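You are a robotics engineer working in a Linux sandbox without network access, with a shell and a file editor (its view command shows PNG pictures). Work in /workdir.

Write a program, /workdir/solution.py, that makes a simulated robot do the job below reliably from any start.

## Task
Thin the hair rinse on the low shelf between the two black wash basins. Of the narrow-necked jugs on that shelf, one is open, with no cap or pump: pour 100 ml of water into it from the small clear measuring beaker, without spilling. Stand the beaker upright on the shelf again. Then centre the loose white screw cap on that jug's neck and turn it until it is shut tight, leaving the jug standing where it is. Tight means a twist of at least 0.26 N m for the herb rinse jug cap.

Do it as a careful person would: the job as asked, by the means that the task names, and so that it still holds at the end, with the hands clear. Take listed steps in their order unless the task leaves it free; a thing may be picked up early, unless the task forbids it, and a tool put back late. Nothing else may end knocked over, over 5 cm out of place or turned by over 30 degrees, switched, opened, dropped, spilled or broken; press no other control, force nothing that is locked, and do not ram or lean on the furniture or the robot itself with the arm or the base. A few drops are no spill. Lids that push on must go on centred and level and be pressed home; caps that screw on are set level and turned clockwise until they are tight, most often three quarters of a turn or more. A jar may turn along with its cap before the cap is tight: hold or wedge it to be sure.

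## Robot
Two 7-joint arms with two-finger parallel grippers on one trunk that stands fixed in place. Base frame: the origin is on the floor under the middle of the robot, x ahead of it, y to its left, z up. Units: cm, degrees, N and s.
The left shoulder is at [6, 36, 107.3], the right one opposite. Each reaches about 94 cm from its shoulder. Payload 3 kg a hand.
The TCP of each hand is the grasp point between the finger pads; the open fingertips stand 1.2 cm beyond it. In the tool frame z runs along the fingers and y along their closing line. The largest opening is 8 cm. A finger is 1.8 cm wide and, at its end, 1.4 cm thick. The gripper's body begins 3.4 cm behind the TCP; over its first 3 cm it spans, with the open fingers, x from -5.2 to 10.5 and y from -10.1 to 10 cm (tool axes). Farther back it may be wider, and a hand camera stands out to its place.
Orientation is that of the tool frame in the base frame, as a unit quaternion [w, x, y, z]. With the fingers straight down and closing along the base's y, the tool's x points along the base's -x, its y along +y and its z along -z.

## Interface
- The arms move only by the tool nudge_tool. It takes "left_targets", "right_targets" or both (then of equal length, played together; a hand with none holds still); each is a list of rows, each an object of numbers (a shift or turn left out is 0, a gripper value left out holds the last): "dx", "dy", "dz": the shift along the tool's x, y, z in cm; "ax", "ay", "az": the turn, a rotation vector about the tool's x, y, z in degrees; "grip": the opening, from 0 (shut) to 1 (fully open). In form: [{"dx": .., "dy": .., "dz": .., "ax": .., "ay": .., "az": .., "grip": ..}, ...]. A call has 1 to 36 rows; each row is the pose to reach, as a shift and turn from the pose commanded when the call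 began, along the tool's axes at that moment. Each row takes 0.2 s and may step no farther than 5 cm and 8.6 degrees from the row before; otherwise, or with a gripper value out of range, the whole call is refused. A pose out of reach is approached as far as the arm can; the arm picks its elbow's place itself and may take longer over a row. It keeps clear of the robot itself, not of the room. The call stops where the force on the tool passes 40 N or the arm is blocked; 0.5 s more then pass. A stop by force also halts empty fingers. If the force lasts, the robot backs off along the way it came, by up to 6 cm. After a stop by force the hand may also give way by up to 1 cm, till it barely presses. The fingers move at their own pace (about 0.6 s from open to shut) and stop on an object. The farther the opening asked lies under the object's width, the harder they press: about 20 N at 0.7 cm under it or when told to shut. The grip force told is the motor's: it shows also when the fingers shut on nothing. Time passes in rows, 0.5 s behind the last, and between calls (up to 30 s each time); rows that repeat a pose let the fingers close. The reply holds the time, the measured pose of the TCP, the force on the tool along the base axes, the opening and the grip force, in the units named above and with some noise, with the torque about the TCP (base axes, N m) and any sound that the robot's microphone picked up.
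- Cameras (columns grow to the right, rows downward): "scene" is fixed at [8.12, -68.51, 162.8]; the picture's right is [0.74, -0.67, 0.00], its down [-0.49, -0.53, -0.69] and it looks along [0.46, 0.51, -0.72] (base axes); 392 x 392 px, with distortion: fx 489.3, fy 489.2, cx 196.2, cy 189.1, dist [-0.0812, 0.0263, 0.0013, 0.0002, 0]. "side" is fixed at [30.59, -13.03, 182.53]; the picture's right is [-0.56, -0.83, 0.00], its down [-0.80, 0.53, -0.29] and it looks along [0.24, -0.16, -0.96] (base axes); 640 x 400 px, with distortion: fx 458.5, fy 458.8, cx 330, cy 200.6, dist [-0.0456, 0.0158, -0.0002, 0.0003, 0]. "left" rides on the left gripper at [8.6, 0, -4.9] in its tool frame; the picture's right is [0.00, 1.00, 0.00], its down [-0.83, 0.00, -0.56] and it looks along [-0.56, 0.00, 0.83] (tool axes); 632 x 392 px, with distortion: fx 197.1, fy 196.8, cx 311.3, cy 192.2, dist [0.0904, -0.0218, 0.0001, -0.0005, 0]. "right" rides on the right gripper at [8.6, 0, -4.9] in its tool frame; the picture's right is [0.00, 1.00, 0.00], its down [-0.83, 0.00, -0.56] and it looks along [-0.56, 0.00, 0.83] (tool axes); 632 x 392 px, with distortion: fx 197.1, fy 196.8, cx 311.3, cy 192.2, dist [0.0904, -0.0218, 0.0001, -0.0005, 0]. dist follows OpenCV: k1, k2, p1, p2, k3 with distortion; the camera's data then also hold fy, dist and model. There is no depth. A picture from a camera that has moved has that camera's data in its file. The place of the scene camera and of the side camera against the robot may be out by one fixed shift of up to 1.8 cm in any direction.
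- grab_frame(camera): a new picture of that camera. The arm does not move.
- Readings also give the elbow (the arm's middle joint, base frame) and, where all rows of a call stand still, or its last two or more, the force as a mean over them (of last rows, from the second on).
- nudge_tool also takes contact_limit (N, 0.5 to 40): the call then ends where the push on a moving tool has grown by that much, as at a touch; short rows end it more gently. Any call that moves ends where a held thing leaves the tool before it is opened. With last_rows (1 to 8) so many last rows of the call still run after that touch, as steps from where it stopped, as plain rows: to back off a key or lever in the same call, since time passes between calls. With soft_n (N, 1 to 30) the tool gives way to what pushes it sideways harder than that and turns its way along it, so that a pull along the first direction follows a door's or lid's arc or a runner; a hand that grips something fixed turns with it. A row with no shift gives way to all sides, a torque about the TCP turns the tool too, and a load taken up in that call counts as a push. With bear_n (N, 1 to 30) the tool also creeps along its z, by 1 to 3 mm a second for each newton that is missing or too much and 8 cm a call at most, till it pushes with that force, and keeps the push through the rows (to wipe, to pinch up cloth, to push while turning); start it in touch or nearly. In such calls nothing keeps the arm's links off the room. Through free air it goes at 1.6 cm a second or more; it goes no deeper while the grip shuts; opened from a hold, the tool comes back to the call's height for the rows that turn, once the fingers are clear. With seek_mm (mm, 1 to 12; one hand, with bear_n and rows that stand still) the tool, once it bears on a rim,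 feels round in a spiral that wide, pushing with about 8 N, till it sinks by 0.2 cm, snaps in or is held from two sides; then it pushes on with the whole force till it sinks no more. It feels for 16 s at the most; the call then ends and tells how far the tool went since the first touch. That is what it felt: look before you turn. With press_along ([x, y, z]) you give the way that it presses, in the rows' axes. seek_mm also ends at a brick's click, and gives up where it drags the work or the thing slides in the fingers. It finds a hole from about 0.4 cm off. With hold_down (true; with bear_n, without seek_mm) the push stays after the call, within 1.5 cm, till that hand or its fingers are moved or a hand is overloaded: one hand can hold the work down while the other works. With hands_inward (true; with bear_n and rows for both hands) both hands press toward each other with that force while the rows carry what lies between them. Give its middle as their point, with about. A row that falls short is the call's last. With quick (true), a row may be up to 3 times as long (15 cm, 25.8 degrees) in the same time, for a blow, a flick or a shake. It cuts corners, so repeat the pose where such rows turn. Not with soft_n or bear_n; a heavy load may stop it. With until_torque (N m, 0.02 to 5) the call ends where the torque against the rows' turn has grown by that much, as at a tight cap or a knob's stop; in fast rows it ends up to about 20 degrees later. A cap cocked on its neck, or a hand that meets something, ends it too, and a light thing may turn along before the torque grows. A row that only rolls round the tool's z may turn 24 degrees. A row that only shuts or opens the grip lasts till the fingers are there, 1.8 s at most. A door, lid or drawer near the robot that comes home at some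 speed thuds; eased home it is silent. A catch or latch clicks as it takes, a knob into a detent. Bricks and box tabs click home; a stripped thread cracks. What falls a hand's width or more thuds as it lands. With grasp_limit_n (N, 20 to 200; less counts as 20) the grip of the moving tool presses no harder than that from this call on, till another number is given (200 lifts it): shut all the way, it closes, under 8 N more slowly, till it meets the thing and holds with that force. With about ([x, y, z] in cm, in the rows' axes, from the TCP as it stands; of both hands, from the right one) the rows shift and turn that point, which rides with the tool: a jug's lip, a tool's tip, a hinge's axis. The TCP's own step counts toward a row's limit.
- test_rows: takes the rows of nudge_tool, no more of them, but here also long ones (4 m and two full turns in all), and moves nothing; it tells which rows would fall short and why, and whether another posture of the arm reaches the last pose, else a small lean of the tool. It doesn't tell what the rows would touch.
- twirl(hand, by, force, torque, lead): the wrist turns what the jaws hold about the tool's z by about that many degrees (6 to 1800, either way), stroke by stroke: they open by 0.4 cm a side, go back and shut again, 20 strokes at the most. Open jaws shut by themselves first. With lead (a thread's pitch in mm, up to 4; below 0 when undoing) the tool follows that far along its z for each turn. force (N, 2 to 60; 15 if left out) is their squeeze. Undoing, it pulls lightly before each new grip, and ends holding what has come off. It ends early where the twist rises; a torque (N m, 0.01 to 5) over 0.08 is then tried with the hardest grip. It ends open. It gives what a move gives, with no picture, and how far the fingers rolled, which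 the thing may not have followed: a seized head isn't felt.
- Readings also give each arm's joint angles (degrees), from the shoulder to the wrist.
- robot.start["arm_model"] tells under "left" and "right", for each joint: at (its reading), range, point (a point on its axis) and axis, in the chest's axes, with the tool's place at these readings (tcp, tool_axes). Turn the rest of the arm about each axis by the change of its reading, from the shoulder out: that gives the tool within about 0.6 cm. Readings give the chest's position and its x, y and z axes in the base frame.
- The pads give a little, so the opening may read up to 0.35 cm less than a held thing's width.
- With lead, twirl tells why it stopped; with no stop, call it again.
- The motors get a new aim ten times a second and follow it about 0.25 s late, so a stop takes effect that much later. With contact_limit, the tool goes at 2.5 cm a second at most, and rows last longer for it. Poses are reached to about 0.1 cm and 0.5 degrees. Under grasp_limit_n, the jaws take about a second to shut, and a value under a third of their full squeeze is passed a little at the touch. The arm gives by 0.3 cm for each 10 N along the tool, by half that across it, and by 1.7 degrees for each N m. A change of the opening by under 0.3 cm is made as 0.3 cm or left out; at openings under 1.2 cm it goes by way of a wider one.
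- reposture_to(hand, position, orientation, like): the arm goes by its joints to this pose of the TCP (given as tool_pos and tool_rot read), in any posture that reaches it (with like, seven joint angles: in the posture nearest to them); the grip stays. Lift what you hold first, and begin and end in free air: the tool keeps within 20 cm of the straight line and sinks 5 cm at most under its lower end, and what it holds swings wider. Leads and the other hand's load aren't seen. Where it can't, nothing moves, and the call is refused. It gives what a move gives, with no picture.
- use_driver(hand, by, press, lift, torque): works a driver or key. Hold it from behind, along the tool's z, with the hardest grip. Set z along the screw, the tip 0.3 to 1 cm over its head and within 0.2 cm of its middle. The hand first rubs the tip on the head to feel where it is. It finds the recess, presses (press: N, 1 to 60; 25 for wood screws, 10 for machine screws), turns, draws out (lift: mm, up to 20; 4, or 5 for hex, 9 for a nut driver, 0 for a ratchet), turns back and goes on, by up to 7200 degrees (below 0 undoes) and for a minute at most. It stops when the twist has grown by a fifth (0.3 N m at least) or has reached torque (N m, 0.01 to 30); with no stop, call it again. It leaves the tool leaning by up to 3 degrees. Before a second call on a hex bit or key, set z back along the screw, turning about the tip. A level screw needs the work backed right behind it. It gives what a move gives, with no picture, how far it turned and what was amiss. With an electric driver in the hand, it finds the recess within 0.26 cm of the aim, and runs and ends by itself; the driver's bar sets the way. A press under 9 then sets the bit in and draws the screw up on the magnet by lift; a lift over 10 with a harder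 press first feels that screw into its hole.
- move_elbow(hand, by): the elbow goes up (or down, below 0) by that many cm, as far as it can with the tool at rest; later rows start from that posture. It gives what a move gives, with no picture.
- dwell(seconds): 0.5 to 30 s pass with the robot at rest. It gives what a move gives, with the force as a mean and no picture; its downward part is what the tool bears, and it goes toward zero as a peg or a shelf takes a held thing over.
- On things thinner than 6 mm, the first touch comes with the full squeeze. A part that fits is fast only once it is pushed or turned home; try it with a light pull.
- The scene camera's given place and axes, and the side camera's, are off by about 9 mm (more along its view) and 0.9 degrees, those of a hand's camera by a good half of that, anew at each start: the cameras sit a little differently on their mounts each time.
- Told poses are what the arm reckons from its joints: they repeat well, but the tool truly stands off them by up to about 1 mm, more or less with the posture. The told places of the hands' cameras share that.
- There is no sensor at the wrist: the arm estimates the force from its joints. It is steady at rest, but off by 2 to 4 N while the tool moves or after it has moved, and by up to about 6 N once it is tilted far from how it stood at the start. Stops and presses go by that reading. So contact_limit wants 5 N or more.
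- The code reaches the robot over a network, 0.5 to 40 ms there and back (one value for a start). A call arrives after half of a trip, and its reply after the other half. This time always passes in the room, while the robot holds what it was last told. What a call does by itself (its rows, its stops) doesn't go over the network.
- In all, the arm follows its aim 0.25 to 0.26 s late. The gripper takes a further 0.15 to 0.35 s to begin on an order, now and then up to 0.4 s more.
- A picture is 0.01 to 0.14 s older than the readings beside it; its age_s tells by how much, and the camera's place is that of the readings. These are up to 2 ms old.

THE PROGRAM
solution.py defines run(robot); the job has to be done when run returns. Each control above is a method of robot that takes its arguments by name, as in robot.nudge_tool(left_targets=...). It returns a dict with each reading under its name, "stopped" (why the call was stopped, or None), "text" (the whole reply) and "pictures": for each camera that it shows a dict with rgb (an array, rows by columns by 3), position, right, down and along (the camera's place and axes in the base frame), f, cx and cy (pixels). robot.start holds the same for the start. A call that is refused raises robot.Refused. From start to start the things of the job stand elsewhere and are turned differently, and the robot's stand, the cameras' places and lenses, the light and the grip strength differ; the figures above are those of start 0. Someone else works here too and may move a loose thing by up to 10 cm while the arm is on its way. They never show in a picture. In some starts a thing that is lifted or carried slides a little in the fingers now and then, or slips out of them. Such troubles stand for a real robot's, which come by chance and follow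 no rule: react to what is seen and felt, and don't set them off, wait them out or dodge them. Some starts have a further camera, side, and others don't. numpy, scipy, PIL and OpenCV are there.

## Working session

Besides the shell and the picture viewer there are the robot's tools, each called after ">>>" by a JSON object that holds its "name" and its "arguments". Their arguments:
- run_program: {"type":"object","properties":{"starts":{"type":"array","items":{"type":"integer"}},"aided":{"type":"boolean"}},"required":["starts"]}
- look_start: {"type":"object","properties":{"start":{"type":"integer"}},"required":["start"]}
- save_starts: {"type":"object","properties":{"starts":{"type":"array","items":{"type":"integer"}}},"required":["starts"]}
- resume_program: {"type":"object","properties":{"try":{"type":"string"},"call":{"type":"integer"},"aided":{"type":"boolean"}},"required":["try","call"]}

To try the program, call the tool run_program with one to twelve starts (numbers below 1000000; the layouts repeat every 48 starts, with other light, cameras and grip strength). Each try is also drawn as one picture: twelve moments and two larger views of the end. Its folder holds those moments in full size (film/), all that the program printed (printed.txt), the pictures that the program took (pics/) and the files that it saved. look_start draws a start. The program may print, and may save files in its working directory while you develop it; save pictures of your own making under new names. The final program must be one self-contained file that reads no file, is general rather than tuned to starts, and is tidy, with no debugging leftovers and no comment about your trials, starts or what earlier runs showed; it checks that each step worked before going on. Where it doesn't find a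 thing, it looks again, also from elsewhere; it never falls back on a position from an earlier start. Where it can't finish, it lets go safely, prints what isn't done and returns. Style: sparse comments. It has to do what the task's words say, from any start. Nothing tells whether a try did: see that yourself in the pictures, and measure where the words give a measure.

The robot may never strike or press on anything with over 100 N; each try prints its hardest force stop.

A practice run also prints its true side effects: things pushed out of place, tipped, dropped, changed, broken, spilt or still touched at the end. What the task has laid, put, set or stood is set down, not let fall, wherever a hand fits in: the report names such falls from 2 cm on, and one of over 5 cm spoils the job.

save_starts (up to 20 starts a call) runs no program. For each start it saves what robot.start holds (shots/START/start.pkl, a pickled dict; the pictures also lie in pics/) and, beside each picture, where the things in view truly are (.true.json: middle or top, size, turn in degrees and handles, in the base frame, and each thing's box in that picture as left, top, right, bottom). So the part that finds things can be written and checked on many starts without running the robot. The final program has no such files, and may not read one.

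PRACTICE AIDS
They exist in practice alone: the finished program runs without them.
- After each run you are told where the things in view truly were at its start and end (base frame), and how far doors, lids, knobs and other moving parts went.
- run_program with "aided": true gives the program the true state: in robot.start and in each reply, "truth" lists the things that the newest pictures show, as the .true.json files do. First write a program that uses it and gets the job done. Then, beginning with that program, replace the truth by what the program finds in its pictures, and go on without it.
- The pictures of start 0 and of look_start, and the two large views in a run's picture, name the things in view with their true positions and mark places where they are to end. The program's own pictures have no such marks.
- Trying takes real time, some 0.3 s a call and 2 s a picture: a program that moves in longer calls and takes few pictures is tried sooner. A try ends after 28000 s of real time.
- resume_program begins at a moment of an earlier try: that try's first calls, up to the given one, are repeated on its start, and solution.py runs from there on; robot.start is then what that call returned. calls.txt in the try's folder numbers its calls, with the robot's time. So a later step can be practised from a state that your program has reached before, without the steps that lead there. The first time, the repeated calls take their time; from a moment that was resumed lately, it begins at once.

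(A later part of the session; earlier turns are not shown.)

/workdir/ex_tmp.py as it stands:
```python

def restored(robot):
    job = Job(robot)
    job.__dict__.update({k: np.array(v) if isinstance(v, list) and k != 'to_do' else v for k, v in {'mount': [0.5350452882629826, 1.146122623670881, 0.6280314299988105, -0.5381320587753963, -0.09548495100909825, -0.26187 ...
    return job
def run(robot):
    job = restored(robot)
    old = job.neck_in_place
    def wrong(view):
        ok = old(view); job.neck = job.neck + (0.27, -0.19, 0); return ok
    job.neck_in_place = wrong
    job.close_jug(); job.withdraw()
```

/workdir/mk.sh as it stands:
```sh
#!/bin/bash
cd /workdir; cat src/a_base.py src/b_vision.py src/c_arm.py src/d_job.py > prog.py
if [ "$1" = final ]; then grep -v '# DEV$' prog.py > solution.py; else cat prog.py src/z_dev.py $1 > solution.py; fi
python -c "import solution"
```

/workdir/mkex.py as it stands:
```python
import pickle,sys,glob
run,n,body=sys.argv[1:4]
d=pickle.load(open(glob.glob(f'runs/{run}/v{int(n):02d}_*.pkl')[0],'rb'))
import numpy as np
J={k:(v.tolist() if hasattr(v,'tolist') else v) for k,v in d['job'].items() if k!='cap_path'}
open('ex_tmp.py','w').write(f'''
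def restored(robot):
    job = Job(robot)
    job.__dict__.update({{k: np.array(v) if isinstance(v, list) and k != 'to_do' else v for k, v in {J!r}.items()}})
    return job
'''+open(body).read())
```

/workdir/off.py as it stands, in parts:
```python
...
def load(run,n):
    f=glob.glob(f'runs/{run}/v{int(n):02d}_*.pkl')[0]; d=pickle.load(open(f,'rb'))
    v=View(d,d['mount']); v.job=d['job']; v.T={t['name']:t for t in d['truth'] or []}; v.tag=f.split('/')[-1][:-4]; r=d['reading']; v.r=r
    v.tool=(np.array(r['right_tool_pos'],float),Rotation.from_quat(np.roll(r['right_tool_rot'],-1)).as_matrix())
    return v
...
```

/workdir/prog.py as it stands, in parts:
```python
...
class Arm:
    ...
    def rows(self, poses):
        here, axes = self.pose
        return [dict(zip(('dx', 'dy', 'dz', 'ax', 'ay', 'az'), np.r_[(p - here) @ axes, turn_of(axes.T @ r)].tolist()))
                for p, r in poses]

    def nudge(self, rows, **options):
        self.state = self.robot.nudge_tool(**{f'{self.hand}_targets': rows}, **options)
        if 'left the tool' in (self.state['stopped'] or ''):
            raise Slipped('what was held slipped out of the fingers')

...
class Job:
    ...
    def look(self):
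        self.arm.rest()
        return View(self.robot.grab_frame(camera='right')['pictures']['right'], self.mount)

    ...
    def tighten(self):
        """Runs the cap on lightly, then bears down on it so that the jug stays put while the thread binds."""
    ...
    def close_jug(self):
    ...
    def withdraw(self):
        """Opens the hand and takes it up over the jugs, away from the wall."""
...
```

```bash
cd /workdir && sed -n 420,481p src/d_job.py; cat src/b_vision.py; cat ed.py summ.py lg.sh
```

```text
            middle[:2] = self.arm.pose[0][:2]
        else:
            raise Unfinished('the cap did not get tight')
        cap = HeldCap(0.5)
        cap.update(self.look(), self.arm.pose)
        top, axes = self.cap_pose(cap)
        note('final', top - self.neck, np.degrees(np.arccos(min(axes[2, 2], 1))))  # DEV
        if top[2] > self.neck[2] + CAP_SEAT + 0.3 or axes[2, 2] < np.cos(np.radians(7)):
            raise Unfinished('the cap sits crooked')

    def close_jug(self):
        for _ in range(6):
            try:
                if self.take_cap():
                    if self.seat_cap():
                        break
                    self.return_cap()
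            except Slipped as reason:
                print(f'Starting again: {reason}.')
                self.withdraw()
        else:
            raise Unfinished('the cap could not be set on the neck')
        self.tighten()
        self.to_do = []
        print('The cap is tight.')

    # Leaving

    def withdraw(self):
        """Opens the hand and takes it up over the jugs, away from the wall."""
        self.release()
        point, axes = self.arm.pose
        point = point - 1.9 * axes[:, 2]
        clear = np.r_[min(point[0], self.row[0] - 14), point[1], max(point[2], self.row[2] + 10)]
        over = np.r_[max(point[0] - 4, clear[0]), point[1], max(point[2] + 2, self.row[2] + 4)]
        self.arm.try_move((point, axes), (over, axes), (clear, axes), step=1.2)
        self.look()  # DEV

    def put_down(self):
        """Sets down what is held; where its place can't be reached, on what is under it."""
        try:
            if isinstance(self.held, HeldBeaker):
                self.stand_beaker()
            elif self.held:
                self.return_cap()
        except (Unfinished, self.robot.Refused):
            if self.held and self.arm.holds(*self.held.width):
                point, axes = self.arm.pose
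                self.arm.try_move((np.r_[point[:2], self.row[2] - JUG_HEIGHT], axes), step=0.4, contact_limit=7)


def run(robot):
    job, left = Job(robot), Arm(robot, 'left')
    for steps in ((lambda: left.try_move((np.array(PARKED), left.pose[1])), job.find_jugs, job.survey, job.add_water,
                   job.close_jug), (job.put_down,), (job.withdraw,)):
        try:
            for step in steps:
                step()
        except (Unfinished, robot.Refused) as reason:
            print(f'Stopped: {reason}.')
    if job.to_do:
        print(f"Not done: {', '.join(job.to_do)}.")
# Vision

class View:
    """A picture. The mount is the error in the camera's told place: a shift and a turn."""

    def __init__(self, picture, mount=np.zeros(6)):
        self.picture = picture
        self.colour = cv2.GaussianBlur(picture['rgb'].astype(np.float32), (0, 0), 0.6)
        self.grey = self.colour.mean(axis=2)
        self.slope = np.dstack(np.gradient(self.grey)[::-1])
        self.remount(mount)

    def remount(self, mount):
        axes = np.column_stack([self.picture[key] for key in ('right', 'down', 'along')])
        self.eye = self.picture['position'] + axes @ mount[:3]
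        self.axes = axes @ rotation(mount[3:])

    def lens(self):
        p = self.picture
        matrix = np.array([[p['f'], 0, p['cx']], [0, p.get('fy', p['f']), p['cy']], [0, 0, 1.0]])
        return matrix, np.asarray(p.get('dist', np.zeros(5)), float)

    def rays(self, pixels):
        flat = cv2.undistortPointsIter(np.reshape(pixels, (-1, 1, 2)), *self.lens(), None, None, (3, 30, 1e-9))
        return np.column_stack([flat.reshape(-1, 2), np.ones(len(flat))])

    def project(self, points):
        matrix, (k1, k2, p1, p2, k3) = self.lens()
        local = (points - self.eye) @ self.axes
        depth = np.maximum(local[..., 2], 1e-3)
        x, y = np.clip(local[..., 0] / depth, -2, 2), np.clip(local[..., 1] / depth, -1.5, 1.5)
        r2 = x * x + y * y
        gain = 1 + r2 * (k1 + r2 * (k2 + r2 * k3))
        return (matrix[0, 0] * (x * gain + 2 * p1 * x * y + p2 * (r2 + 2 * x * x)) + matrix[0, 2],
                matrix[1, 1] * (y * gain + 2 * p2 * x * y + p1 * (r2 + 2 * y * y)) + matrix[1, 2])

    def sample(self, image, points):
        """The image's values at the points, NaN outside the picture."""
        u, v = (a.astype(np.float32).reshape(-1, a.shape[-1]) for a in self.project(points))
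        values = cv2.remap(image, u, v, cv2.INTER_LINEAR, borderValue=(np.nan,) * 4)
        return values.reshape(points.shape[:-1] + image.shape[2:])


def features(view):
    grey = cv2.createCLAHE(2.0, (6, 4)).apply(cv2.cvtColor(view.picture['rgb'], cv2.COLOR_RGB2GRAY))
    points, codes = cv2.SIFT_create(2500, contrastThreshold=0.015,
                                    enable_precise_upscale=True).detectAndCompute(grey, None)
    if len(points) < 20:
        raise Unfinished('the hand camera shows nothing')
    return view.rays(np.array([point.pt for point in points])), np.sqrt(codes / codes.sum(1, keepdims=True))


def epipolar_error(a, b, rays_a, rays_b):
    essential = a.axes.T @ np.cross(b.eye - a.eye, b.axes.T).T
    line_a, line_b = rays_b @ essential.T, rays_a @ essential
    size = np.sqrt((line_a[:, :2] ** 2 + line_b[:, :2] ** 2).sum(1))
    return a.picture['f'] * (rays_a * line_a).sum(1) / size


def calibrate(views):
    """The mount with which the views agree best on the features that they share, None if too few."""
    pairs = []
    for (a, (rays_a, codes_a)), (b, (rays_b, codes_b)) in itertools.combinations(
            [(view, features(view)) for view in views], 2):
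        if np.linalg.norm(a.eye - b.eye) < 3:
            continue
        likeness = codes_a @ codes_b.T
        match = likeness.argmax(1)
        second, first = np.partition(likeness, -2, axis=1)[:, -2:].T
        sure = (1 - first < 0.64 * (1 - second)) & (likeness.argmax(0)[match] == np.arange(len(match)))
        ra, rb = rays_a[sure], rays_b[match[sure]]
        keep = (abs(epipolar_error(a, b, ra, rb)) < 8) & (np.linalg.norm(ra - rb, axis=1) > 0.02)
        if keep.sum() > 8:
            pairs.append((a, b, ra[keep], rb[keep]))

    def errors(mount):
        for view in views:
            view.remount(mount)
        return np.concatenate([epipolar_error(*pair) for pair in pairs] + [mount / 2])

    mount = np.zeros(6)
    for scale in (2.0, 0.5):
        mount = least_squares(errors, mount, loss='cauchy', f_scale=scale).x
    return mount if (abs(errors(mount)) < 1).sum() > 150 else None


class Plane:
    """A level grid onto which pictures are laid to search them."""

    def __init__(self, low, high, z, step):
        x, y = np.meshgrid(np.arange(low[0], high[0], step), np.arange(low[1], high[1], step), indexing='ij')
        self.points, self.step = np.dstack([x, y, np.full_like(x, z)]), step

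    def offsets(self, reach):
        line = np.arange(-int(reach / self.step), int(reach / self.step) + 1) * self.step
        return line[:, None] + 1j * line

    def discs(self, image, radius):
        """How much higher the image is within the radius than just outside it."""
        r = abs(self.offsets(2 * radius)) / radius
        inside, outside = r < 0.85, (r > 1.4) & (r < 2)
        return cv2.filter2D(np.nan_to_num(image), -1, inside / inside.sum() - outside / outside.sum())

    def rings(self, views, radius):
        """How well edges follow a ring of that radius, over the views that show it."""
        offset = self.offsets(radius + 0.5)
        band = np.exp(-((abs(offset) - radius) / 0.15) ** 2)
        kernel = band * np.exp(2j * np.angle(offset)) / band.sum()
        votes, seen = 0, 0
        for view in views:
            grey = view.sample(view.grey, self.points)
            dx, dy = np.gradient(grey, self.step)
            slope = np.nan_to_num(dx + 1j * dy)
            field = slope ** 2 / (abs(slope) ** 2 + 15 ** 2)
            votes += cv2.filter2D(field.real, -1, kernel.real) + cv2.filter2D(field.imag, -1, kernel.imag)
            seen += cv2.filter2D(np.isfinite(grey).astype(np.float32), -1, abs(kernel))
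        return votes / np.maximum(seen, 0.6 * len(views))

    def peak(self, score):
        index = np.unravel_index(score.argmax(), score.shape)
        return self.points[index], score[index]


def climb(score, guess, spread):
    """Maximises a score that takes a batch of parameter rows."""
    random, best = np.random.default_rng(0), np.asarray(guess, float)
    for k in range(16):
        tries = best + random.normal(size=(200, len(best))) * spread * 0.8 ** k
        tries[0] = best
        values = score(tries)
        best = tries[values.argmax()]
    return best, values.max()


def alignment(view, outlines, softness):
    """How well the picture's edges run along closed outlines, point by point, from -1 to 1."""
    u, v = view.project(outlines)
    along = np.roll(u + 1j * v, 1, -1) - np.roll(u + 1j * v, -1, -1)
    slope = np.nan_to_num(view.sample(view.slope, outlines)) @ (1, 1j)
    return -((slope * np.exp(-1j * np.angle(along))) ** 2).real / (abs(slope) ** 2 + softness ** 2)


def contrast(a, b, scale):
    return np.nan_to_num(np.tanh((a - b) / scale))


def ridge(view, centres, outline, width):
    """How much brighter an outline is than its two sides, from -1 to 1."""
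    scales = np.array([1 - width, 1, 1 + width])[:, None, None, None]
    inner, on, outer = view.sample(view.grey, centres[:, None] + scales * outline)
    return (contrast(on, inner, 10) + contrast(on, outer, 10)).mean(-1) / 2


def find_row(view, cap_top):
    """The place between the yellow and the lilac jug cap."""
    plane = Plane((30, -75), (100, 15), cap_top, 0.25)
    red, green, blue = np.moveaxis(view.sample(view.colour, plane.points), -1, 0)
    light = red + green + blue + 90
    yellow = plane.discs((np.minimum(red, green) - blue) / light, CAP_RADIUS) / 0.25
    lilac = plane.discs((blue + 0.3 * red - 1.3 * green) / light, CAP_RADIUS) / 0.05
    slack, shift = np.ones((7, 7), np.uint8), round(JUG_PITCH / plane.step)
    both = np.minimum(np.roll(cv2.dilate(yellow, slack), shift, 1), np.roll(cv2.dilate(lilac, slack), -shift, 1))
    return plane.peak(cv2.GaussianBlur(both, (0, 0), 2))


def fit_neck(views, guess, spread):
    """The neck's mouth is a rounded square: x, y, z and its turn."""
    rays = circle(64)
    outline = NECK_HALF_WIDTH * rays / ((abs(rays) ** 3.2).sum(1) ** (1 / 3.2))[:, None]

    def score(rows):
        turned = outline @ rotation(rows[:, 3:] * UP).transpose(0, 2, 1)
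        return np.mean([ridge(view, rows[:, :3], turned, 0.11) for view in views], axis=0)
    return climb(score, guess, spread)


def fit_standing_beaker(views, guess, spread=(0.3, 0.3, 0.15)):
    """The middle of the rim."""
    def score(rows):
        return np.mean([ridge(view, rows, RIM_RADIUS * circle(96), 0.05) for view in views], axis=0)
    return climb(score, guess, spread)


def fit_level(views, rims):
    """The water's depth in the standing beaker: its surface is bluer and darker than the wall."""
    levels = np.arange(BEAKER_FLOOR + 0.05, BEAKER_HEIGHT - 0.5, 0.02)
    score = 0
    for view, rim in zip(views, rims):
        middles = rim + (levels - BEAKER_HEIGHT)[:, None] * UP
        red, green, blue = np.moveaxis(view.colour, -1, 0)
        tint = (green + blue) / 2 - red - 0.15 * view.grey
        inner, outer = (view.sample(tint, middles[:, None] + (bore(levels) + side)[:, None, None] * circle(128))
                        for side in (-0.15, 0.15))
        score += contrast(inner, outer, 5).mean(-1) / len(views)
    score = cv2.GaussianBlur(score, (0, 0), 2).ravel()
    return levels[score.argmax()], score.max()


def find_cap(views, plane):
    """The middle of the white cap's top."""
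    white = [plane.discs(view.sample(view.colour.min(axis=2), plane.points) / 255, CAP_RADIUS) for view in views]
    guess, _ = plane.peak(np.mean(white, axis=0) * np.clip(plane.rings(views, CAP_RADIUS) + 0.3, 0, 1))
    out = circle(72)

    def brighter(view, tops):
        edge = tops[:, None] + CAP_RADIUS * out
        edge -= CAP_HEIGHT * UP * (((view.eye - edge) * out).sum(-1, keepdims=True) > 0)
        gap = 1.3 * np.linalg.norm(guess - view.eye) / view.picture['f']
        return contrast(*view.sample(view.grey, np.array([edge - gap * out, edge + gap * out])), 100).mean(-1)
    return climb(lambda rows: np.mean([brighter(view, rows) for view in views], axis=0), guess, (0.3, 0.3, 0))


class HeldBeaker:
    """The beaker's pose in the hand: its origin is the middle of the rim, its x the axis."""
    name, width = 'beaker', (5.5, 7.0)

    def __init__(self, view, tool, rim, heading):
        self.first = (rim - tool[0]) @ tool[1], tool[1].T @ forward(heading)
        self.slide = np.zeros(2)
        self.bias, _ = climb(lambda rows: self.match(view, tool, rows), np.zeros(5), (0.15, 0.1, 0.15, 1.5, 1.5))

    @property
    def pose(self):
        return self.first[0] + np.insert(self.slide, 1, 0), self.first[1]

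    def match(self, view, tool, changes):
        axes = tool[1] @ rotation(np.insert(changes[:, 3:], 0, 0, axis=1)) @ self.first[1]
        middles = tool[0] + (self.first[0] + changes[:, None, :3]) @ tool[1].T
        out = np.roll(circle(72), 1, axis=1) @ axes.transpose(0, 2, 1)
        outer, inner = (alignment(view, middles + (RIM_RADIUS + side) * out, 2.5) for side in (0.11, -0.09))
        return (outer + 0.5 * inner).mean(-1)

    def update(self, view, tool):
        """Between the pads it can slide along the hand's x and, less readily, its z."""
        slides = np.array(list(itertools.product(np.arange(-45, 46) * 0.06, np.arange(-9, 13) * 0.08)))
        score = self.match(view, tool, self.bias + slides @ np.eye(5)[[0, 2]])
        best = np.argmax(score - 0.15 * abs(slides[:, 1]) - 0.12 * abs(slides - self.slide).clip(max=0.4).sum(1))
        note('track', slides[best], score[best])  # DEV
        if score[best] > 0.45:
            self.slide = slides[best]


class HeldCap:
    """The cap's pose in the hand: its origin is the middle of the top, its z the axis."""
    name, width = 'cap', (3.7, 4.6)

    def __init__(self, depth):
        self.place, self.seen = np.array([0, 0, -depth, 0]), False

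    @property
    def pose(self):
        return self.place[:3], rotation([0, self.place[3], 0]) @ downward()

    def update(self, view, tool):
        """The place is the top's x, y and z, and a tilt about the line between the fingers."""
        def match(rows):
            axes = tool[1] @ rotation(rows[:, 3:] * (0, 1, 0)) @ downward()
            out = circle(72) @ axes.transpose(0, 2, 1)
            top = tool[0] + rows[:, None, :3] @ tool[1].T + (CAP_RADIUS - 0.035) * out
            facing = ((view.eye - top) * out).sum(-1) > 0
            foot = top - CAP_HEIGHT * axes[:, None, :, 2]
            return (alignment(view, top, 4) + facing * alignment(view, foot, 4)).mean(-1)
        tries = self.place + np.random.default_rng(0).uniform(-1, 1, (3000, 4)) * (1.2, 0.2, 0.8, 20)
        place, score = max((climb(match, guess, (0.2, 0.05, 0.15, 3))
                            for guess in (self.place, tries[match(tries).argmax()])), key=lambda fit: fit[1])
        note('held cap', place, score)  # DEV
        if score > 0.7 and (not self.seen or (abs(place - self.place) > (0.3, 0.3, 0.3, 4)).any()):
            self.place, self.seen = place * (1, 0, 1, abs(place[3]) > 3), True


def sub(path, old, new):
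    s=open(path).read(); assert s.count(old)==1,(path,old[:50],s.count(old)); open(path,'w').write(s.replace(old,new))
def cut(path, start, end, new):
    s=open(path).read(); a=s.index(start); b=s.index(end,a) if end else len(s); open(path,'w').write(s[:a]+new+s[b:])
A,B,C,D,Z='src/a_base.py','src/b_vision.py','src/c_arm.py','src/d_job.py','src/z_dev.py'
import sys,glob,re
import numpy as np
for d in sorted(glob.glob(f'runs/{sys.argv[1]}*'),key=lambda d:(d[:8],int(d.split('start')[1]))):
    try: L=open(d+'/log.txt').read().split('\n')
    except FileNotFoundError: continue
    out=[]; last={}; 
    looks=[l for l in L if l.startswith('  [')]
    for l in looks:
        w=float(re.search(r'w=([\d.]+)',l)[1]); tag=l.split()[0][1:]+l.split()[1]
        for k,x,y,z,yaw,tilt in re.findall(r'([BJC])\[([-\d.]+),([-\d.]+),([-\d.]+)\]/([-\d]+)/(\w+)',l):
            p=(float(x),float(y),float(z))
            if k in last and w>7.5 and last[k][1]>7.5 and max(abs(a-b) for a,b in zip(p,last[k][0]))>.9: out.append(f'MOVED {k}@{tag} {last[k][0]}->{p}/{tilt}')
            last[k]=(p,w)
    g=max([float(re.search(r'g=([\d.]+)',l)[1]) for l in looks])
    T=np.array([eval(l.split()[1])+[float(l.split()[2])] for l in L if l.startswith('track')] or [[0,0,0]])
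    out.append('slide %.1f %.1f s%.2f'%(*[c[abs(c).argmax()] for c in T.T[:2]],T[:,-1].min()))
    H=np.array([eval(l.split()[2])+[float(l.split()[3])] for l in L if l.startswith('held cap')] or [[0,0,0,0,0]])
    for l in L:
        if l.startswith('POURED'): t=l.split(); out.append(f'P{t[1][:-1]}/{t[3][:-3]}')
        if l.startswith('final'): out.append(l)
        if l.startswith(('touch','eased')): out.append(l[0]+l.split()[1].split(',')[-1][:-1]+'/'+l.split(',')[-1][:-4])
        if l.startswith('down by'): out.append('d'+l.split(',')[-1][:-1])
        if l.startswith('seat'): out.append('cap %.1f %.1f %.0f s%.2f '%(*[c[abs(c).argmax()] for c in H.T[[0,2,3]]],H[:,4].min())+l)
        if l.startswith('stroke') and l.split()[1]!='115': t=l.split(); out.append(f'st{t[1]} {t[4].split(",")[-1][:-4]} M{t[6]} {t[8][0]}')
        if l.startswith('  MOVE') and 'changed by as much' not in l and not l.endswith(('[]',"N']")): out.append(l[2:110])
        if l.startswith('plan') and not l.startswith('plan (0'): out.append(l)
    rel=[(int(m[2])-int(m[1])) for l in looks if ('seat_cap' in l or 'turn_cap' in l or 'withdraw' in l) for m in [re.search(r'J\[[^\]]*\]/([-\d]+)/\w+ C\[[^\]]*\]/([-\d]+)',l)] if m]
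    seat=[i for i,l in enumerate([l for l in looks if ('seat_cap' in l or 'turn_cap' in l or 'withdraw' in l) and 'C[' in l and 'J[' in l]) if 'seat_cap' in l]
    if seat and len(rel)>seat[-1]+1: out.append(f'rel {(rel[seat[-1]]-rel[-1])%360}')
    print(d[5:],f'g{g:.0f}',' | '.join(out))
#!/bin/bash
# lg.sh run-dir [grep-out pattern]
grep -v -e "survey t" -e "^test" runs/$1*/log.txt | sed 's/ q=[^ ]*//' | cut -c1-${2:-170}
```

```bash
cd /workdir && cat > ex12.py <<'EOF'
_old = Job.neck_in_place
def _wrong(self, view):
    ok = _old(self, view); self.neck = self.neck + (0.27, -0.19, 0); return ok
Job.neck_in_place = _wrong
def run(robot):
    job = restored(robot)
    job.close_jug(); job.withdraw()
EOF
python mkex.py 023_start78 30 ex12.py && ./mk.sh ex_tmp.py
```

```text
(no output)
```

>>> {"name": "resume_program", "arguments": {"try": "023_start78", "call": 108, "aided": true}}

```text
start 78: the program crashed; ended at 296 s after 130 calls; force stops 0; side effects: rinse jug/cap is still touched; picture: runs/027_start78/film.png
truly, at the start (base frame, cm): measuring beaker middle [56.8, -14.1, 70.5], turned 12.0 degrees; herb rinse jug middle [72.4, -30.8, 78.9], turned -94.0 degrees; shampoo shelf top [68.0, -27.0, 65.5], turned -90.0 degrees; shampoo pump middle [75.2, -6.2, 100.0], slid to -0.0 (shut 0.0, open 1.8); yellow scrub sponge middle [80.5, -27.8, 124.8]; left bowl tap knob middle [72.5, 12.2, 93.0], turned to 0.0 degrees (shut 0.0, open 90.0); detangler jug cap middle [72.5, -18.8, 91.7], turned -98.0 degrees; blue shampoo jug cap middle [72.5, -42.4, 91.7], turned -94.0 degrees
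truly, at the end (base frame, cm): measuring beaker middle [58.0, -12.7, 70.5], turned 24.0 degrees; herb rinse jug middle [72.4, -30.6, 78.9], turned -90.0 degrees; shampoo shelf top [68.0, -27.0, 65.5], turned -90.0 degrees; herb rinse jug cap middle [72.5, -30.5, 92.0], turned -77.0 degrees; detangler jug cap middle [72.5, -18.8, 91.7], turned -98.0 degrees; blue shampoo jug cap middle [72.5, -42.4, 91.7], turned -94.0 degrees; detangler jug middle [72.4, -18.9, 78.9], turned -98.0 degrees; blue shampoo jug middle [72.4, -42.5, 78.9], turned -94.0 degrees; shampoo pump middle [75.2, -6.2, 100.0], slid to -0.0 (shut 0.0, open 1.8); frosted mixing jar middle [58.8, -46.5, 76.5], turned -90.0 degrees; shampoo pump jug middle [76.8, -5.0, 81.1], turned -52.0 degrees; yellow scrub sponge middle [80.5, -27.8, 124.8]; drain hair strainer middle [57.3, -3.7, 67.2], turned -90.0 degrees; left bowl tap knob middle [72.5, 12.2, 93.0], turned to 0.0 degrees (shut 0.0, open 90.0)
truly, parts that move: shampoo pump slides from 0 (shut) to 18 (open) mm: -0 at the start, -0 to -0 on the way, -0 at the end; left bowl tap knob turns from 0 (shut) to 90 (open) degrees: 0 at the start, 0 to 0 on the way, 0 at the end
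Traceback (most recent call last):
  File "solution.py", line 995, in run
    job.close_jug(); job.withdraw()
    ~~~~~~~~~~~~~^^
  File "solution.py", line 912, in close_jug
    self.tighten()
    ~~~~~~~~~~~~^^
  File "solution.py", line 892, in tighten
    raise Unfinished('the cap did not get tight')
<run_path>.Unfinished: the cap did not get tight
```

```bash
cd /workdir && ./lg.sh 027 200 | tail -50
```

```text
  [6 seat_cap t=180.7 w=4.06 g=39.6 B[58.0,-12.7,70.5]/24/0 J[72.4,-30.8,78.9]/-94/0 C[72.6,-31.2,93.6]/-23/0
held cap [0.25,-0.03,-0.15,0.78] 1.10
  MOVE seat_cap close_jug [2.08,0.21] ["stopped in row 7 (right hand): the force on the tool changed by as much as was asked; the commanded pose now lies on the row's line, as far along as the tool go
seat [-0.17,0.00,1.98]
  [7 seat_cap t=185.3 w=4.06 g=39.3 B[58.0,-12.7,70.5]/24/0 J[72.4,-30.8,78.9]/-94/0 C[72.5,-31.0,93.6]/-23/0
held cap [0.26,-0.01,-0.18,0.57] 1.08
  MOVE seat_cap close_jug [2.10,0.38] ["stopped in row 5 (right hand): the force on the tool changed by as much as was asked; the commanded pose now lies on the row's line, as far along as the tool go
seat [-0.11,0.11,2.00]
  [8 seat_cap t=189.7 w=4.06 g=39.8 B[58.0,-12.7,70.5]/24/0 J[72.4,-30.8,78.9]/-94/0 C[72.7,-30.8,93.6]/-23/0
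held cap [0.24,0.00,-0.16,0.37] 1.08
  MOVE seat_cap close_jug [2.10,0.32] ["stopped in row 7 (right hand): the force on the tool changed by as much as was asked; the commanded pose now lies on the row's line, as far along as the tool go
seat [0.17,0.21,2.00]
  [9 seat_cap t=194.5 w=4.06 g=38.9 B[58.0,-12.7,70.5]/24/0 J[72.4,-30.8,78.9]/-94/0 C[72.8,-30.8,93.6]/-23/0
held cap [0.24,0.01,-0.17,0.44] 1.07
  MOVE seat_cap close_jug [2.13,0.34] ["stopped in row 5 (right hand): the force on the tool changed by as much as was asked; the commanded pose now lies on the row's line, as far along as the tool go
seat [0.22,-0.04,2.03]
  [10 seat_cap t=198.8 w=4.06 g=39.3 B[58.0,-12.7,70.5]/24/0 J[72.4,-30.8,78.9]/-94/0 C[72.9,-31.0,93.6]/-23/0
held cap [0.20,0.00,-0.17,1.55] 1.04
  MOVE seat_cap close_jug [2.12,0.43] ["stopped in row 5 (right hand): the force on the tool changed by as much as was asked; the commanded pose now lies on the row's line, as far along as the tool go
seat [0.07,-0.19,2.02]
  [11 seat_cap t=203.2 w=4.06 g=39.2 B[58.0,-12.7,70.5]/24/0 J[72.4,-30.8,78.9]/-94/0 C[72.9,-31.2,93.6]/-23/0
held cap [0.20,0.01,-0.15,0.49] 1.04
  MOVE seat_cap close_jug [2.10,0.43] ["stopped in row 5 (right hand): the force on the tool changed by as much as was asked; the commanded pose now lies on the row's line, as far along as the tool go
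seat [-0.21,-0.26,2.00]
  [12 seat_cap t=207.6 w=4.06 g=39.0 B[58.0,-12.7,70.5]/24/0 J[72.4,-30.8,78.9]/-94/0 C[72.5,-31.3,93.6]/-23/0
held cap [0.19,-0.01,-0.12,0.44] 1.08
  MOVE seat_cap close_jug [2.11,0.12] ["stopped in row 7 (right hand): the force on the tool changed by as much as was asked; the commanded pose now lies on the row's line, as far along as the tool go
seat [-0.33,-0.16,2.01]
  [13 seat_cap t=212.3 w=4.06 g=39.1 B[58.0,-12.7,70.5]/24/0 J[72.4,-30.8,78.9]/-94/0 C[72.4,-31.1,93.6]/-23/0
held cap [0.19,0.01,-0.16,0.48] 1.09
  MOVE seat_cap close_jug [2.11,0.12] ["stopped in row 5 (right hand): the force on the tool changed by as much as was asked; the commanded pose now lies on the row's line, as far along as the tool go
seat [-0.42,-0.05,2.01]
  [14 seat_cap t=216.7 w=4.06 g=40.0 B[58.0,-12.7,70.5]/24/0 J[72.4,-30.8,78.9]/-94/0 C[72.4,-30.9,93.7]/-23/0
held cap [0.22,0.01,-0.17,0.49] 1.11
  MOVE seat_cap close_jug [0.94,0.12] ["stopped in row 15 (right hand): the force on the tool changed by as much as was asked; the commanded pose now lies on the row's line, as far along as the tool g
seat [-0.25,0.27,0.84]
  [15 seat_cap t=222.1 w=4.06 g=39.2 B[58.0,-12.7,70.5]/24/0 J[72.4,-30.8,78.9]/-94/0 C[72.4,-30.8,92.0]/-23/0
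stroke 115 5 [0.02,-0.13,-0.12] [0.06,-0.12,114.90] 0.21 0.08 [-1.60,-1.90,4.50] None
  [16 turn_cap t=233.8 w=4.06 g=41.0 B[58.0,-12.7,70.5]/24/0 J[72.4,-30.8,78.9]/-94/0 C[72.5,-30.7,91.9]/-138/0
stroke 115 5 [-0.08,-0.12,-0.10] [0.06,-0.12,115.10] 0.06 0.13 [-1.30,2.10,4.70] None
  [17 turn_cap t=248.6 w=4.06 g=42.0 B[58.0,-12.7,70.5]/24/0 J[72.3,-30.7,78.9]/-92/0 C[72.4,-30.7,91.9]/-138/0
stroke 63 22 [0.09,0.06,-0.10] [0.18,-0.20,62.99] 0.15 0.21 [-5.40,1.20,22.50] None
  [18 turn_cap t=263.1 w=4.06 g=41.6 B[58.0,-12.7,70.5]/24/0 J[72.4,-30.6,78.9]/-92/0 C[72.5,-30.6,92.0]/-111/1
stroke 15 22 [0.11,0.09,-0.08] [-1.25,-0.22,15.18] 0.04 0.09 [-3.70,2.50,21.20] None
  [19 turn_cap t=275.0 w=4.06 g=42.0 B[58.0,-12.7,70.5]/24/0 J[72.3,-30.6,78.9]/-90/0 C[72.4,-30.6,92.0]/-63/0
stroke 15 22 [-0.01,0.11,-0.10] [0.44,0.12,14.71] 0.02 0.09 [-5.10,-1.30,23.30] None
  [20 turn_cap t=285.3 w=4.06 g=42.0 B[58.0,-12.7,70.5]/24/0 J[72.3,-30.6,78.9]/-90/0 C[72.4,-30.5,92.0]/-62/0
  MOVE move turn_cap [0.61,0.37] []
stroke 15 22 [0.05,0.15,0.05] [0.37,-0.50,14.71] 0.21 0.14 [-6.80,-2.50,21.00] None
  [21 turn_cap t=296.5 w=4.14 g=42.3 B[58.0,-12.7,70.5]/24/0 J[72.4,-30.6,78.9]/-90/0 C[72.5,-30.5,92.0]/-77/0
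```

```bash
cd /workdir && ls runs/027_start78 | head -50; tail -62 runs/027_start78/calls.txt | cut -c1-260
```

```text
calls.txt
film
film.png
log.txt
pics
printed.txt
solution.py
v00_take_cap.pkl
v01_take_cap.pkl
v02_take_cap.pkl
v03_seat_cap.pkl
v04_seat_cap.pkl
v05_seat_cap.pkl
v06_seat_cap.pkl
v07_seat_cap.pkl
v08_seat_cap.pkl
v09_seat_cap.pkl
v10_seat_cap.pkl
v11_seat_cap.pkl
v12_seat_cap.pkl
v13_seat_cap.pkl
v14_seat_cap.pkl
v15_seat_cap.pkl
v16_turn_cap.pkl
v17_turn_cap.pkl
v18_turn_cap.pkl
v19_turn_cap.pkl
v20_turn_cap.pkl
v21_turn_cap.pkl
177 215.7 s nudge_tool
178 216.7 s dwell
179 216.7 s grab_frame
180 217.6 s nudge_tool
181 221.1 s nudge_tool
182 222.1 s dwell
183 222.1 s grab_frame
184 223.4 s nudge_tool
185 224.2 s nudge_tool
186 224.9 s nudge_tool
187 226.7 s nudge_tool
188 228.4 s nudge_tool
189 231.9 s nudge_tool
190 232.8 s nudge_tool
191 233.8 s dwell
192 233.8 s grab_frame
193 235.2 s nudge_tool
194 238.7 s nudge_tool
195 239.4 s nudge_tool
196 241.4 s nudge_tool
197 243.2 s nudge_tool
198 246.7 s nudge_tool
199 247.6 s nudge_tool
200 248.6 s dwell
201 248.6 s grab_frame
202 251.0 s nudge_tool
203 253.9 s nudge_tool
204 254.6 s nudge_tool
205 256.3 s nudge_tool
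206 258.1 s nudge_tool
207 261.2 s nudge_tool
208 262.1 s nudge_tool
209 263.1 s dwell
210 263.1 s grab_frame
211 265.1 s nudge_tool
212 267.2 s nudge_tool
213 267.9 s nudge_tool
214 269.8 s nudge_tool
215 271.5 s nudge_tool
216 273.1 s nudge_tool
217 274.0 s nudge_tool
218 275.0 s dwell
219 275.0 s grab_frame
220 277.2 s nudge_tool
221 278.1 s nudge_tool
222 278.8 s nudge_tool
223 280.3 s nudge_tool
224 282.0 s nudge_tool
225 283.3 s nudge_tool
226 284.3 s nudge_tool
227 285.3 s dwell
228 285.3 s grab_frame
229 287.7 s nudge_tool
230 288.6 s nudge_tool
231 289.3 s nudge_tool
232 290.0 s nudge_tool
233 291.5 s nudge_tool
234 293.2 s nudge_tool
235 294.5 s nudge_tool
236 295.5 s nudge_tool
237 296.5 s dwell
238 296.5 s grab_frame
```

View /workdir/runs/027_start78/film.png

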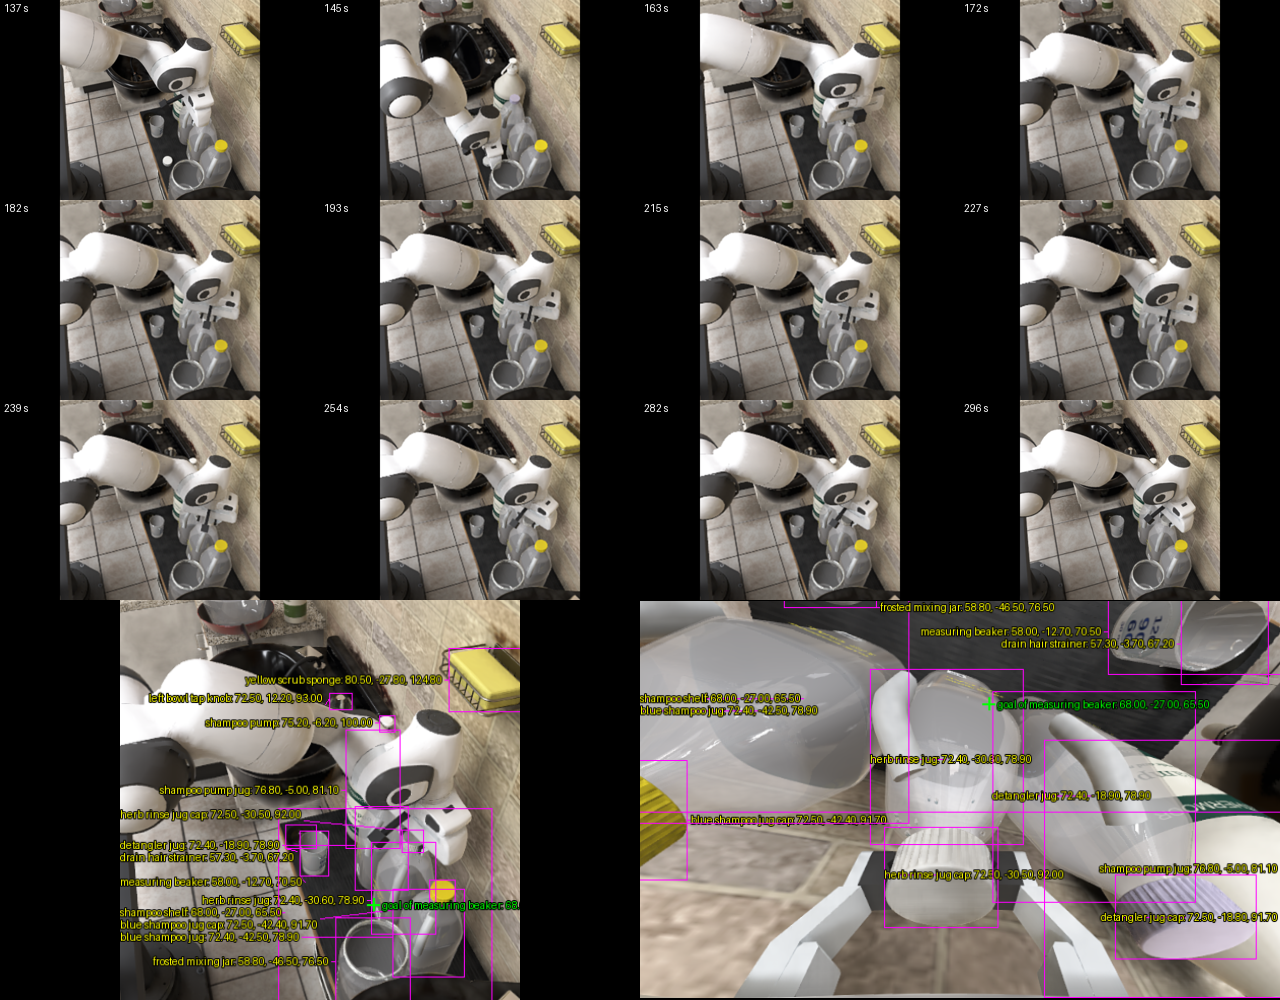

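```bash
cd /workdir && cat >> src/z_dev.py <<'EOF'
_nudge = Arm.nudge
def _dev_nudge(self, rows, **options):
    try:
        _nudge(self, rows, **options)
    finally:
        s = self.state
        extra = [l for l in s['text'].split('\n') if not l.startswith(('time_s', 'chest', 'left_', 'right_')) and 'joints allow' not in l]
        with open('nudges.txt', 'a') as f:
            f.write(f"{s['time_s']} {_sys._getframe(1).f_code.co_name}<{_sys._getframe(2).f_code.co_name} n={len(rows)} grip={rows[-1].get('grip')} p={s['right_tool_pos']} w={s['right_width']} g={s['right_grasp_force']} F={s['right_ft_force']} M={s['right_moment']} {extra}\n")
Arm.nudge = _dev_nudge
EOF
cat > ex13.py <<'EOF'
def run(robot):
    job = restored(robot)
    try: job.tighten()
    finally: job.withdraw()
EOF
python mkex.py 027_start78 15 ex13.py && ./mk.sh ex_tmp.py; head -3 runs/027_start78/calls.txt
```

```text
1 3.4 s nudge_tool
2 6.0 s nudge_tool
3 7.0 s dwell
```

>>> {"name": "resume_program", "arguments": {"try": "027_start78", "call": 183, "aided": true}}

```text
start 78: the program ran to its end; ended at 272 s after 33 calls; force stops 0; side effects: none; picture: runs/028_start78/film.png
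truly, at the start (base frame, cm): measuring beaker middle [56.8, -14.1, 70.5], turned 12.0 degrees; herb rinse jug middle [72.4, -30.8, 78.9], turned -94.0 degrees; shampoo shelf top [68.0, -27.0, 65.5], turned -90.0 degrees; shampoo pump middle [75.2, -6.2, 100.0], slid to -0.0 (shut 0.0, open 1.8); yellow scrub sponge middle [80.5, -27.8, 124.8]; left bowl tap knob middle [72.5, 12.2, 93.0], turned to 0.0 degrees (shut 0.0, open 90.0); detangler jug cap middle [72.5, -18.8, 91.7], turned -98.0 degrees; blue shampoo jug cap middle [72.5, -42.4, 91.7], turned -94.0 degrees
truly, at the end (base frame, cm): measuring beaker middle [58.0, -12.7, 70.5], turned 24.0 degrees; herb rinse jug middle [72.6, -30.5, 78.9], turned -99.0 degrees; shampoo shelf top [68.0, -27.0, 65.5], turned -90.0 degrees; herb rinse jug cap middle [72.7, -30.5, 91.7], turned 62.0 degrees; detangler jug cap middle [72.5, -18.8, 91.7], turned -98.0 degrees; blue shampoo jug cap middle [72.5, -42.4, 91.7], turned -94.0 degrees; shampoo pump middle [75.2, -6.2, 100.0], slid to -0.0 (shut 0.0, open 1.8); detangler jug middle [72.4, -18.9, 78.9], turned -98.0 degrees; blue shampoo jug middle [72.4, -42.5, 78.9], turned -94.0 degrees; frosted mixing jar middle [58.8, -46.5, 76.5], turned -90.0 degrees; yellow scrub sponge middle [80.5, -27.8, 124.8]; shampoo pump jug middle [76.8, -5.0, 81.1], turned -52.0 degrees; drain hair strainer middle [57.3, -3.7, 67.2], turned -90.0 degrees
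truly, parts that move: shampoo pump slides from 0 (shut) to 18 (open) mm: -0 at the start, -0 to -0 on the way, -0 at the end; left bowl tap knob turns from 0 (shut) to 90 (open) degrees: 0 at the start, 0 to 0 on the way, 0 at the end
```

```bash
cd /workdir && ./lg.sh 028 200; cut -c1-330 runs/028_start78/nudges.txt; python - <<'EOF'
import pickle,glob,numpy as np
for f in sorted(glob.glob('runs/027_start78/v1[5-9]*.pkl')+glob.glob('runs/027_start78/v2*.pkl')):
    d=pickle.load(open(f,'rb')); r=d['reading']
    print(f[-16:], r['right_tool_pos'], r['right_width'], np.round(d['job']['neck'],2), d['held'] and d['held'][0])
EOF
```

```text
stroke 115 5 [-0.06,-0.09,-0.06] [0.30,0.31,114.90] 0.00 0.16 [-1.40,-0.60,4.10] None
  [0 turn_cap t=234.9 w=4.09 g=42.1 B[58.0,-12.7,70.5]/24/0 J[72.4,-30.7,78.9]/-94/0 C[72.5,-30.7,91.9]/-139/0
stroke 115 5 [0.05,-0.11,0.03] [-0.42,-0.37,115.16] -0.09 0.06 [-1.50,-2.20,4.70] None
  [1 turn_cap t=249.6 w=4.12 g=41.7 B[58.0,-12.7,70.5]/24/0 J[72.4,-30.7,78.9]/-95/0 C[72.5,-30.6,91.8]/106/0
stroke 63 22 [0.23,0.16,0.00] [0.16,-1.05,45.06] -0.07 0.14 [0.70,1.90,0.00] stopped in row 11 (right hand): the torque grew by the amount asked; the commanded pose is now the measured one
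  [2 turn_cap t=263.9 w=4.06 g=42.0 B[58.0,-12.7,70.5]/24/0 J[72.6,-30.5,78.9]/-99/0 C[72.7,-30.5,91.7]/62/0
  [3 tighten t=265.0 w=4.06 g=41.9 B[58.0,-12.7,70.5]/24/0 J[72.6,-30.5,78.9]/-99/0 C[72.7,-30.5,91.7]/62/0
held cap [0.06,0.01,-0.39,1.80] 1.02
final [0.17,0.18,0.39] 1.04
  [4 withdraw t=271.6 w=7.98 g=0.0 B[58.0,-12.7,70.5]/24/0 J[72.6,-30.5,78.9]/-99/0 C[72.7,-30.5,91.7]/62/0
224.7 grip<release n=3 grip=0.7 p=[72.5, -30.72, 92.65] w=5.57 g=0.1 F=[0.3, 2.1, 1.0] M=[-0.02, 0.09, 0.03] []
225.4 follow<_dev_follow n=1 grip=None p=[72.53, -30.69, 92.16] w=5.57 g=0.0 F=[-0.7, 0.7, 1.1] M=[0.25, 0.03, 0.15] []
226.1 follow<_dev_follow n=1 grip=None p=[72.48, -30.81, 92.19] w=5.57 g=0.1 F=[-0.3, 1.2, 1.0] M=[0.18, 0.09, 0.14] []
227.6 grip<grasp n=3 grip=0.0 p=[72.47, -30.77, 92.17] w=4.09 g=42.2 F=[-1.2, 0.4, 0.2] M=[0.32, -0.04, -0.02] []
229.3 turn_cap<tighten n=6 grip=None p=[72.51, -30.77, 92.18] w=4.09 g=42.2 F=[-1.6, 0.5, 4.2] M=[0.29, 0.15, 0.0] []
232.9 turn_cap<tighten n=15 grip=None p=[72.5, -30.84, 92.03] w=4.09 g=41.9 F=[-1.4, -0.6, 4.1] M=[-0.23, 0.41, 0.16] []
233.8 ease<turn_cap n=2 grip=None p=[72.5, -30.84, 92.03] w=4.09 g=42.0 F=[-0.8, -1.0, 2.5] M=[-0.19, 0.42, 0.11] []
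236.2 grip<release n=3 grip=0.7 p=[72.53, -30.75, 91.95] w=5.6 g=0.1 F=[0.0, -0.5, -0.3] M=[0.18, 0.11, 0.14] []
239.8 follow<_dev_follow n=15 grip=None p=[72.55, -30.8, 92.12] w=5.6 g=0.0 F=[0.1, -0.2, 1.0] M=[0.22, 0.18, -0.06] []
240.5 follow<_dev_follow n=1 grip=None p=[72.56, -30.75, 92.22] w=5.6 g=0.2 F=[0.5, 0.8, -0.1] M=[0.16, 0.14, -0.07] []
242.5 grip<grasp n=3 grip=0.0 p=[72.57, -30.74, 92.22] w=4.12 g=42.1 F=[-2.4, 0.9, -0.4] M=[0.25, 0.09, -0.06] []
244.2 turn_cap<tighten n=6 grip=None p=[72.55, -30.73, 92.21] w=4.12 g=41.4 F=[-3.8, 0.2, 5.3] M=[0.36, 0.28, -0.09] []
247.7 turn_cap<tighten n=15 grip=None p=[72.61, -30.86, 92.12] w=4.12 g=41.7 F=[-1.5, -2.2, 4.7] M=[0.38, 0.09, 0.06] []
248.6 ease<turn_cap n=2 grip=None p=[72.59, -30.83, 92.12] w=4.12 g=41.8 F=[-0.9, -2.4, 4.1] M=[0.36, 0.03, 0.05] []
251.2 grip<release n=3 grip=0.7 p=[72.57, -30.75, 92.01] w=5.63 g=0.0 F=[0.4, 0.4, 1.5] M=[0.1, 0.24, 0.12] []
254.1 follow<_dev_follow n=12 grip=None p=[72.6, -30.73, 92.19] w=5.63 g=0.1 F=[-0.1, -0.4, 0.5] M=[0.21, -0.02, 0.02] []
254.8 follow<_dev_follow n=1 grip=None p=[72.57, -30.81, 92.17] w=5.63 g=0.1 F=[-1.1, 0.3, -0.3] M=[0.14, -0.07, -0.02] []
256.5 grip<grasp n=3 grip=0.0 p=[72.51, -30.72, 92.17] w=4.06 g=42.1 F=[0.5, 0.7, -0.3] M=[0.12, 0.09, -0.04] []
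258.3 turn_cap<tighten n=6 grip=None p=[72.6, -30.74, 92.16] w=4.06 g=42.0 F=[-5.7, 1.5, 21.1] M=[0.11, 0.36, -0.07] []
262.0 turn_cap<tighten n=13 grip=None p=[72.79, -30.59, 92.09] w=4.06 g=42.3 F=[0.7, 1.9, 0.0] M=[0.13, 0.24, 0.14] ['stopped in row 11 (right hand): the torque grew by the amount asked; the commanded pose is now the measured one']
262.9 ease<turn_cap n=2 grip=None p=[72.79, -30.59, 92.09] w=4.06 g=41.7 F=[0.5, 1.8, 0.1] M=[0.15, 0.25, 0.13] []
266.9 grip<release n=3 grip=1.0 p=[72.83, -30.62, 92.01] w=7.98 g=0.0 F=[0.9, -0.1, 0.9] M=[0.13, 0.28, 0.14] []
270.6 follow<_dev_follow n=16 grip=None p=[58.51, -30.62, 102.01] w=7.98 g=0.0 F=[1.0, 0.5, 0.1] M=[0.18, 0.18, -0.01] []
v15_seat_cap.pkl [72.52, -30.74, 92.66] 4.06 [ 72.56 -30.75  92.09] {'place': array([ 0.05359938, -0.        , -0.14648068, -0.        ]), 'seen': True}
v16_turn_cap.pkl [72.57, -30.86, 91.97] 4.06 [ 72.56 -30.75  92.09] None
v17_turn_cap.pkl [72.48, -30.85, 91.99] 4.06 [ 72.56 -30.75  92.09] None
v18_turn_cap.pkl [72.66, -30.73, 92.0] 4.06 [ 72.56 -30.75  92.09] None
v19_turn_cap.pkl [72.6, -30.64, 92.01] 4.06 [ 72.56 -30.75  92.09] None
v20_turn_cap.pkl [72.53, -30.63, 91.99] 4.06 [ 72.56 -30.75  92.09] None
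v21_turn_cap.pkl [72.58, -30.6, 92.14] 4.14 [ 72.56 -30.75  92.09] None
```

```bash
cd /workdir && ls runs/027_start78/film runs/028_start78/film; ls runs/027_start78/pics | tail -8; sed -n 183,205p runs/028_start78/calls.txt; diff runs/027_start78/solution.py runs/028_start78/solution.py | cut -c1-400
```

```text
runs/027_start78/film:
00_137s.png
01_145s.png
02_163s.png
03_172s.png
04_182s.png
05_193s.png
06_215s.png
07_227s.png
08_239s.png
09_254s.png
10_282s.png
11_296s.png

runs/028_start78/film:
00_137s.png
01_145s.png
02_152s.png
03_172s.png
04_182s.png
05_193s.png
06_203s.png
07_214s.png
08_226s.png
09_254s.png
10_271s.png
11_272s.png
243_right.json
243_right.png
253_right.json
253_right.png
263_right.json
263_right.png
273_right.json
273_right.png
183 223.3 s grab_frame
184 224.7 s nudge_tool
185 225.4 s nudge_tool
186 226.1 s nudge_tool
187 227.6 s nudge_tool
188 229.3 s nudge_tool
189 232.9 s nudge_tool
190 233.8 s nudge_tool
191 234.9 s dwell
192 234.9 s grab_frame
193 236.2 s nudge_tool
194 239.8 s nudge_tool
195 240.5 s nudge_tool
196 242.5 s nudge_tool
197 244.2 s nudge_tool
198 247.7 s nudge_tool
199 248.6 s nudge_tool
200 249.6 s dwell
201 249.7 s grab_frame
202 251.2 s nudge_tool
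203 254.1 s nudge_tool
204 254.8 s nudge_tool
205 256.5 s nudge_tool
983a984,993
> _nudge = Arm.nudge
> def _dev_nudge(self, rows, **options):
>     try:
>         _nudge(self, rows, **options)
>     finally:
>         s = self.state
>         extra = [l for l in s['text'].split('\n') if not l.startswith(('time_s', 'chest', 'left_', 'right_')) and 'joints allow' not in l]
>         with open('nudges.txt', 'a') as f:
>             f.write(f"{s['time_s']} {_sys._getframe(1).f_code.co_name}<{_sys._getframe(2).f_code.co_name} n={len(rows)} grip={rows[-1].get('grip')} p={s['right_tool_pos']} w={s['right_width']} g={s['right_grasp_force']} F={s['right_ft_force']} M={s['right_moment']} {extra}\n")
> Arm.nudge = _dev_nudge
987c997
<     job.__dict__.update({k: np.array(v) if isinstance(v, list) and k != 'to_do' else v for k, v in {'mount': [0.5350452882629826, 1.146122623670881, 0.6280314299988105, -0.5381320587753963, -0.09548495100909825, -0.2618786888488377], 'row': [72.54176136035872, -30.828942180048227, 91.94950923363133], 'neck': [72.54176136035872, -30.828942180048227, 91.94950923363133], 'neck_turn': -4.02146862227
---
>     job.__dict__.update({k: np.array(v) if isinstance(v, list) and k != 'to_do' else v for k, v in {'mount': [0.5350452882629826, 1.146122623670881, 0.6280314299988105, -0.5381320587753963, -0.09548495100909825, -0.2618786888488377], 'row': [72.54176136035872, -30.828942180048227, 91.94950923363133], 'neck': [72.55914133576276, -30.75366021108559, 92.08652990103677], 'neck_turn': -4.021468622270
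989,992d998
< _old = Job.neck_in_place
< def _wrong(self, view):
<     ok = _old(self, view); self.neck = self.neck + (0.27, -0.19, 0); return ok
< Job.neck_in_place = _wrong
995c1001,1002
<     job.close_jug(); job.withdraw()
---
>     try: job.tighten()
>     finally: job.withdraw()
```

```bash
cd /workdir && cat > ex14.py <<'EOF'
def run(robot):
    job = restored(robot)
    print([l for l in robot.start['text'].split('\n') if not l.startswith(('chest', 'left_'))])
    job.look()
    p, R = job.arm.pose
    for k in range(4):
        job.arm.nudge([{'az': -8.0 * i} for i in (1, 2, 3)])
        job.look()
EOF
python mkex.py 027_start78 16 ex14.py && ./mk.sh ex_tmp.py; python - <<'EOF'
from PIL import Image
a=[Image.open(f'runs/027_start78/film/{n}.png') for n in ('08_239s','09_254s')]
print(a[0].size)
W=Image.new('RGB',(a[0].width*2,a[0].height))
for i,x in enumerate(a): W.paste(x,(i*x.width,0))
W.save('v/a.png')
EOF
```

```text
(640, 400)
```

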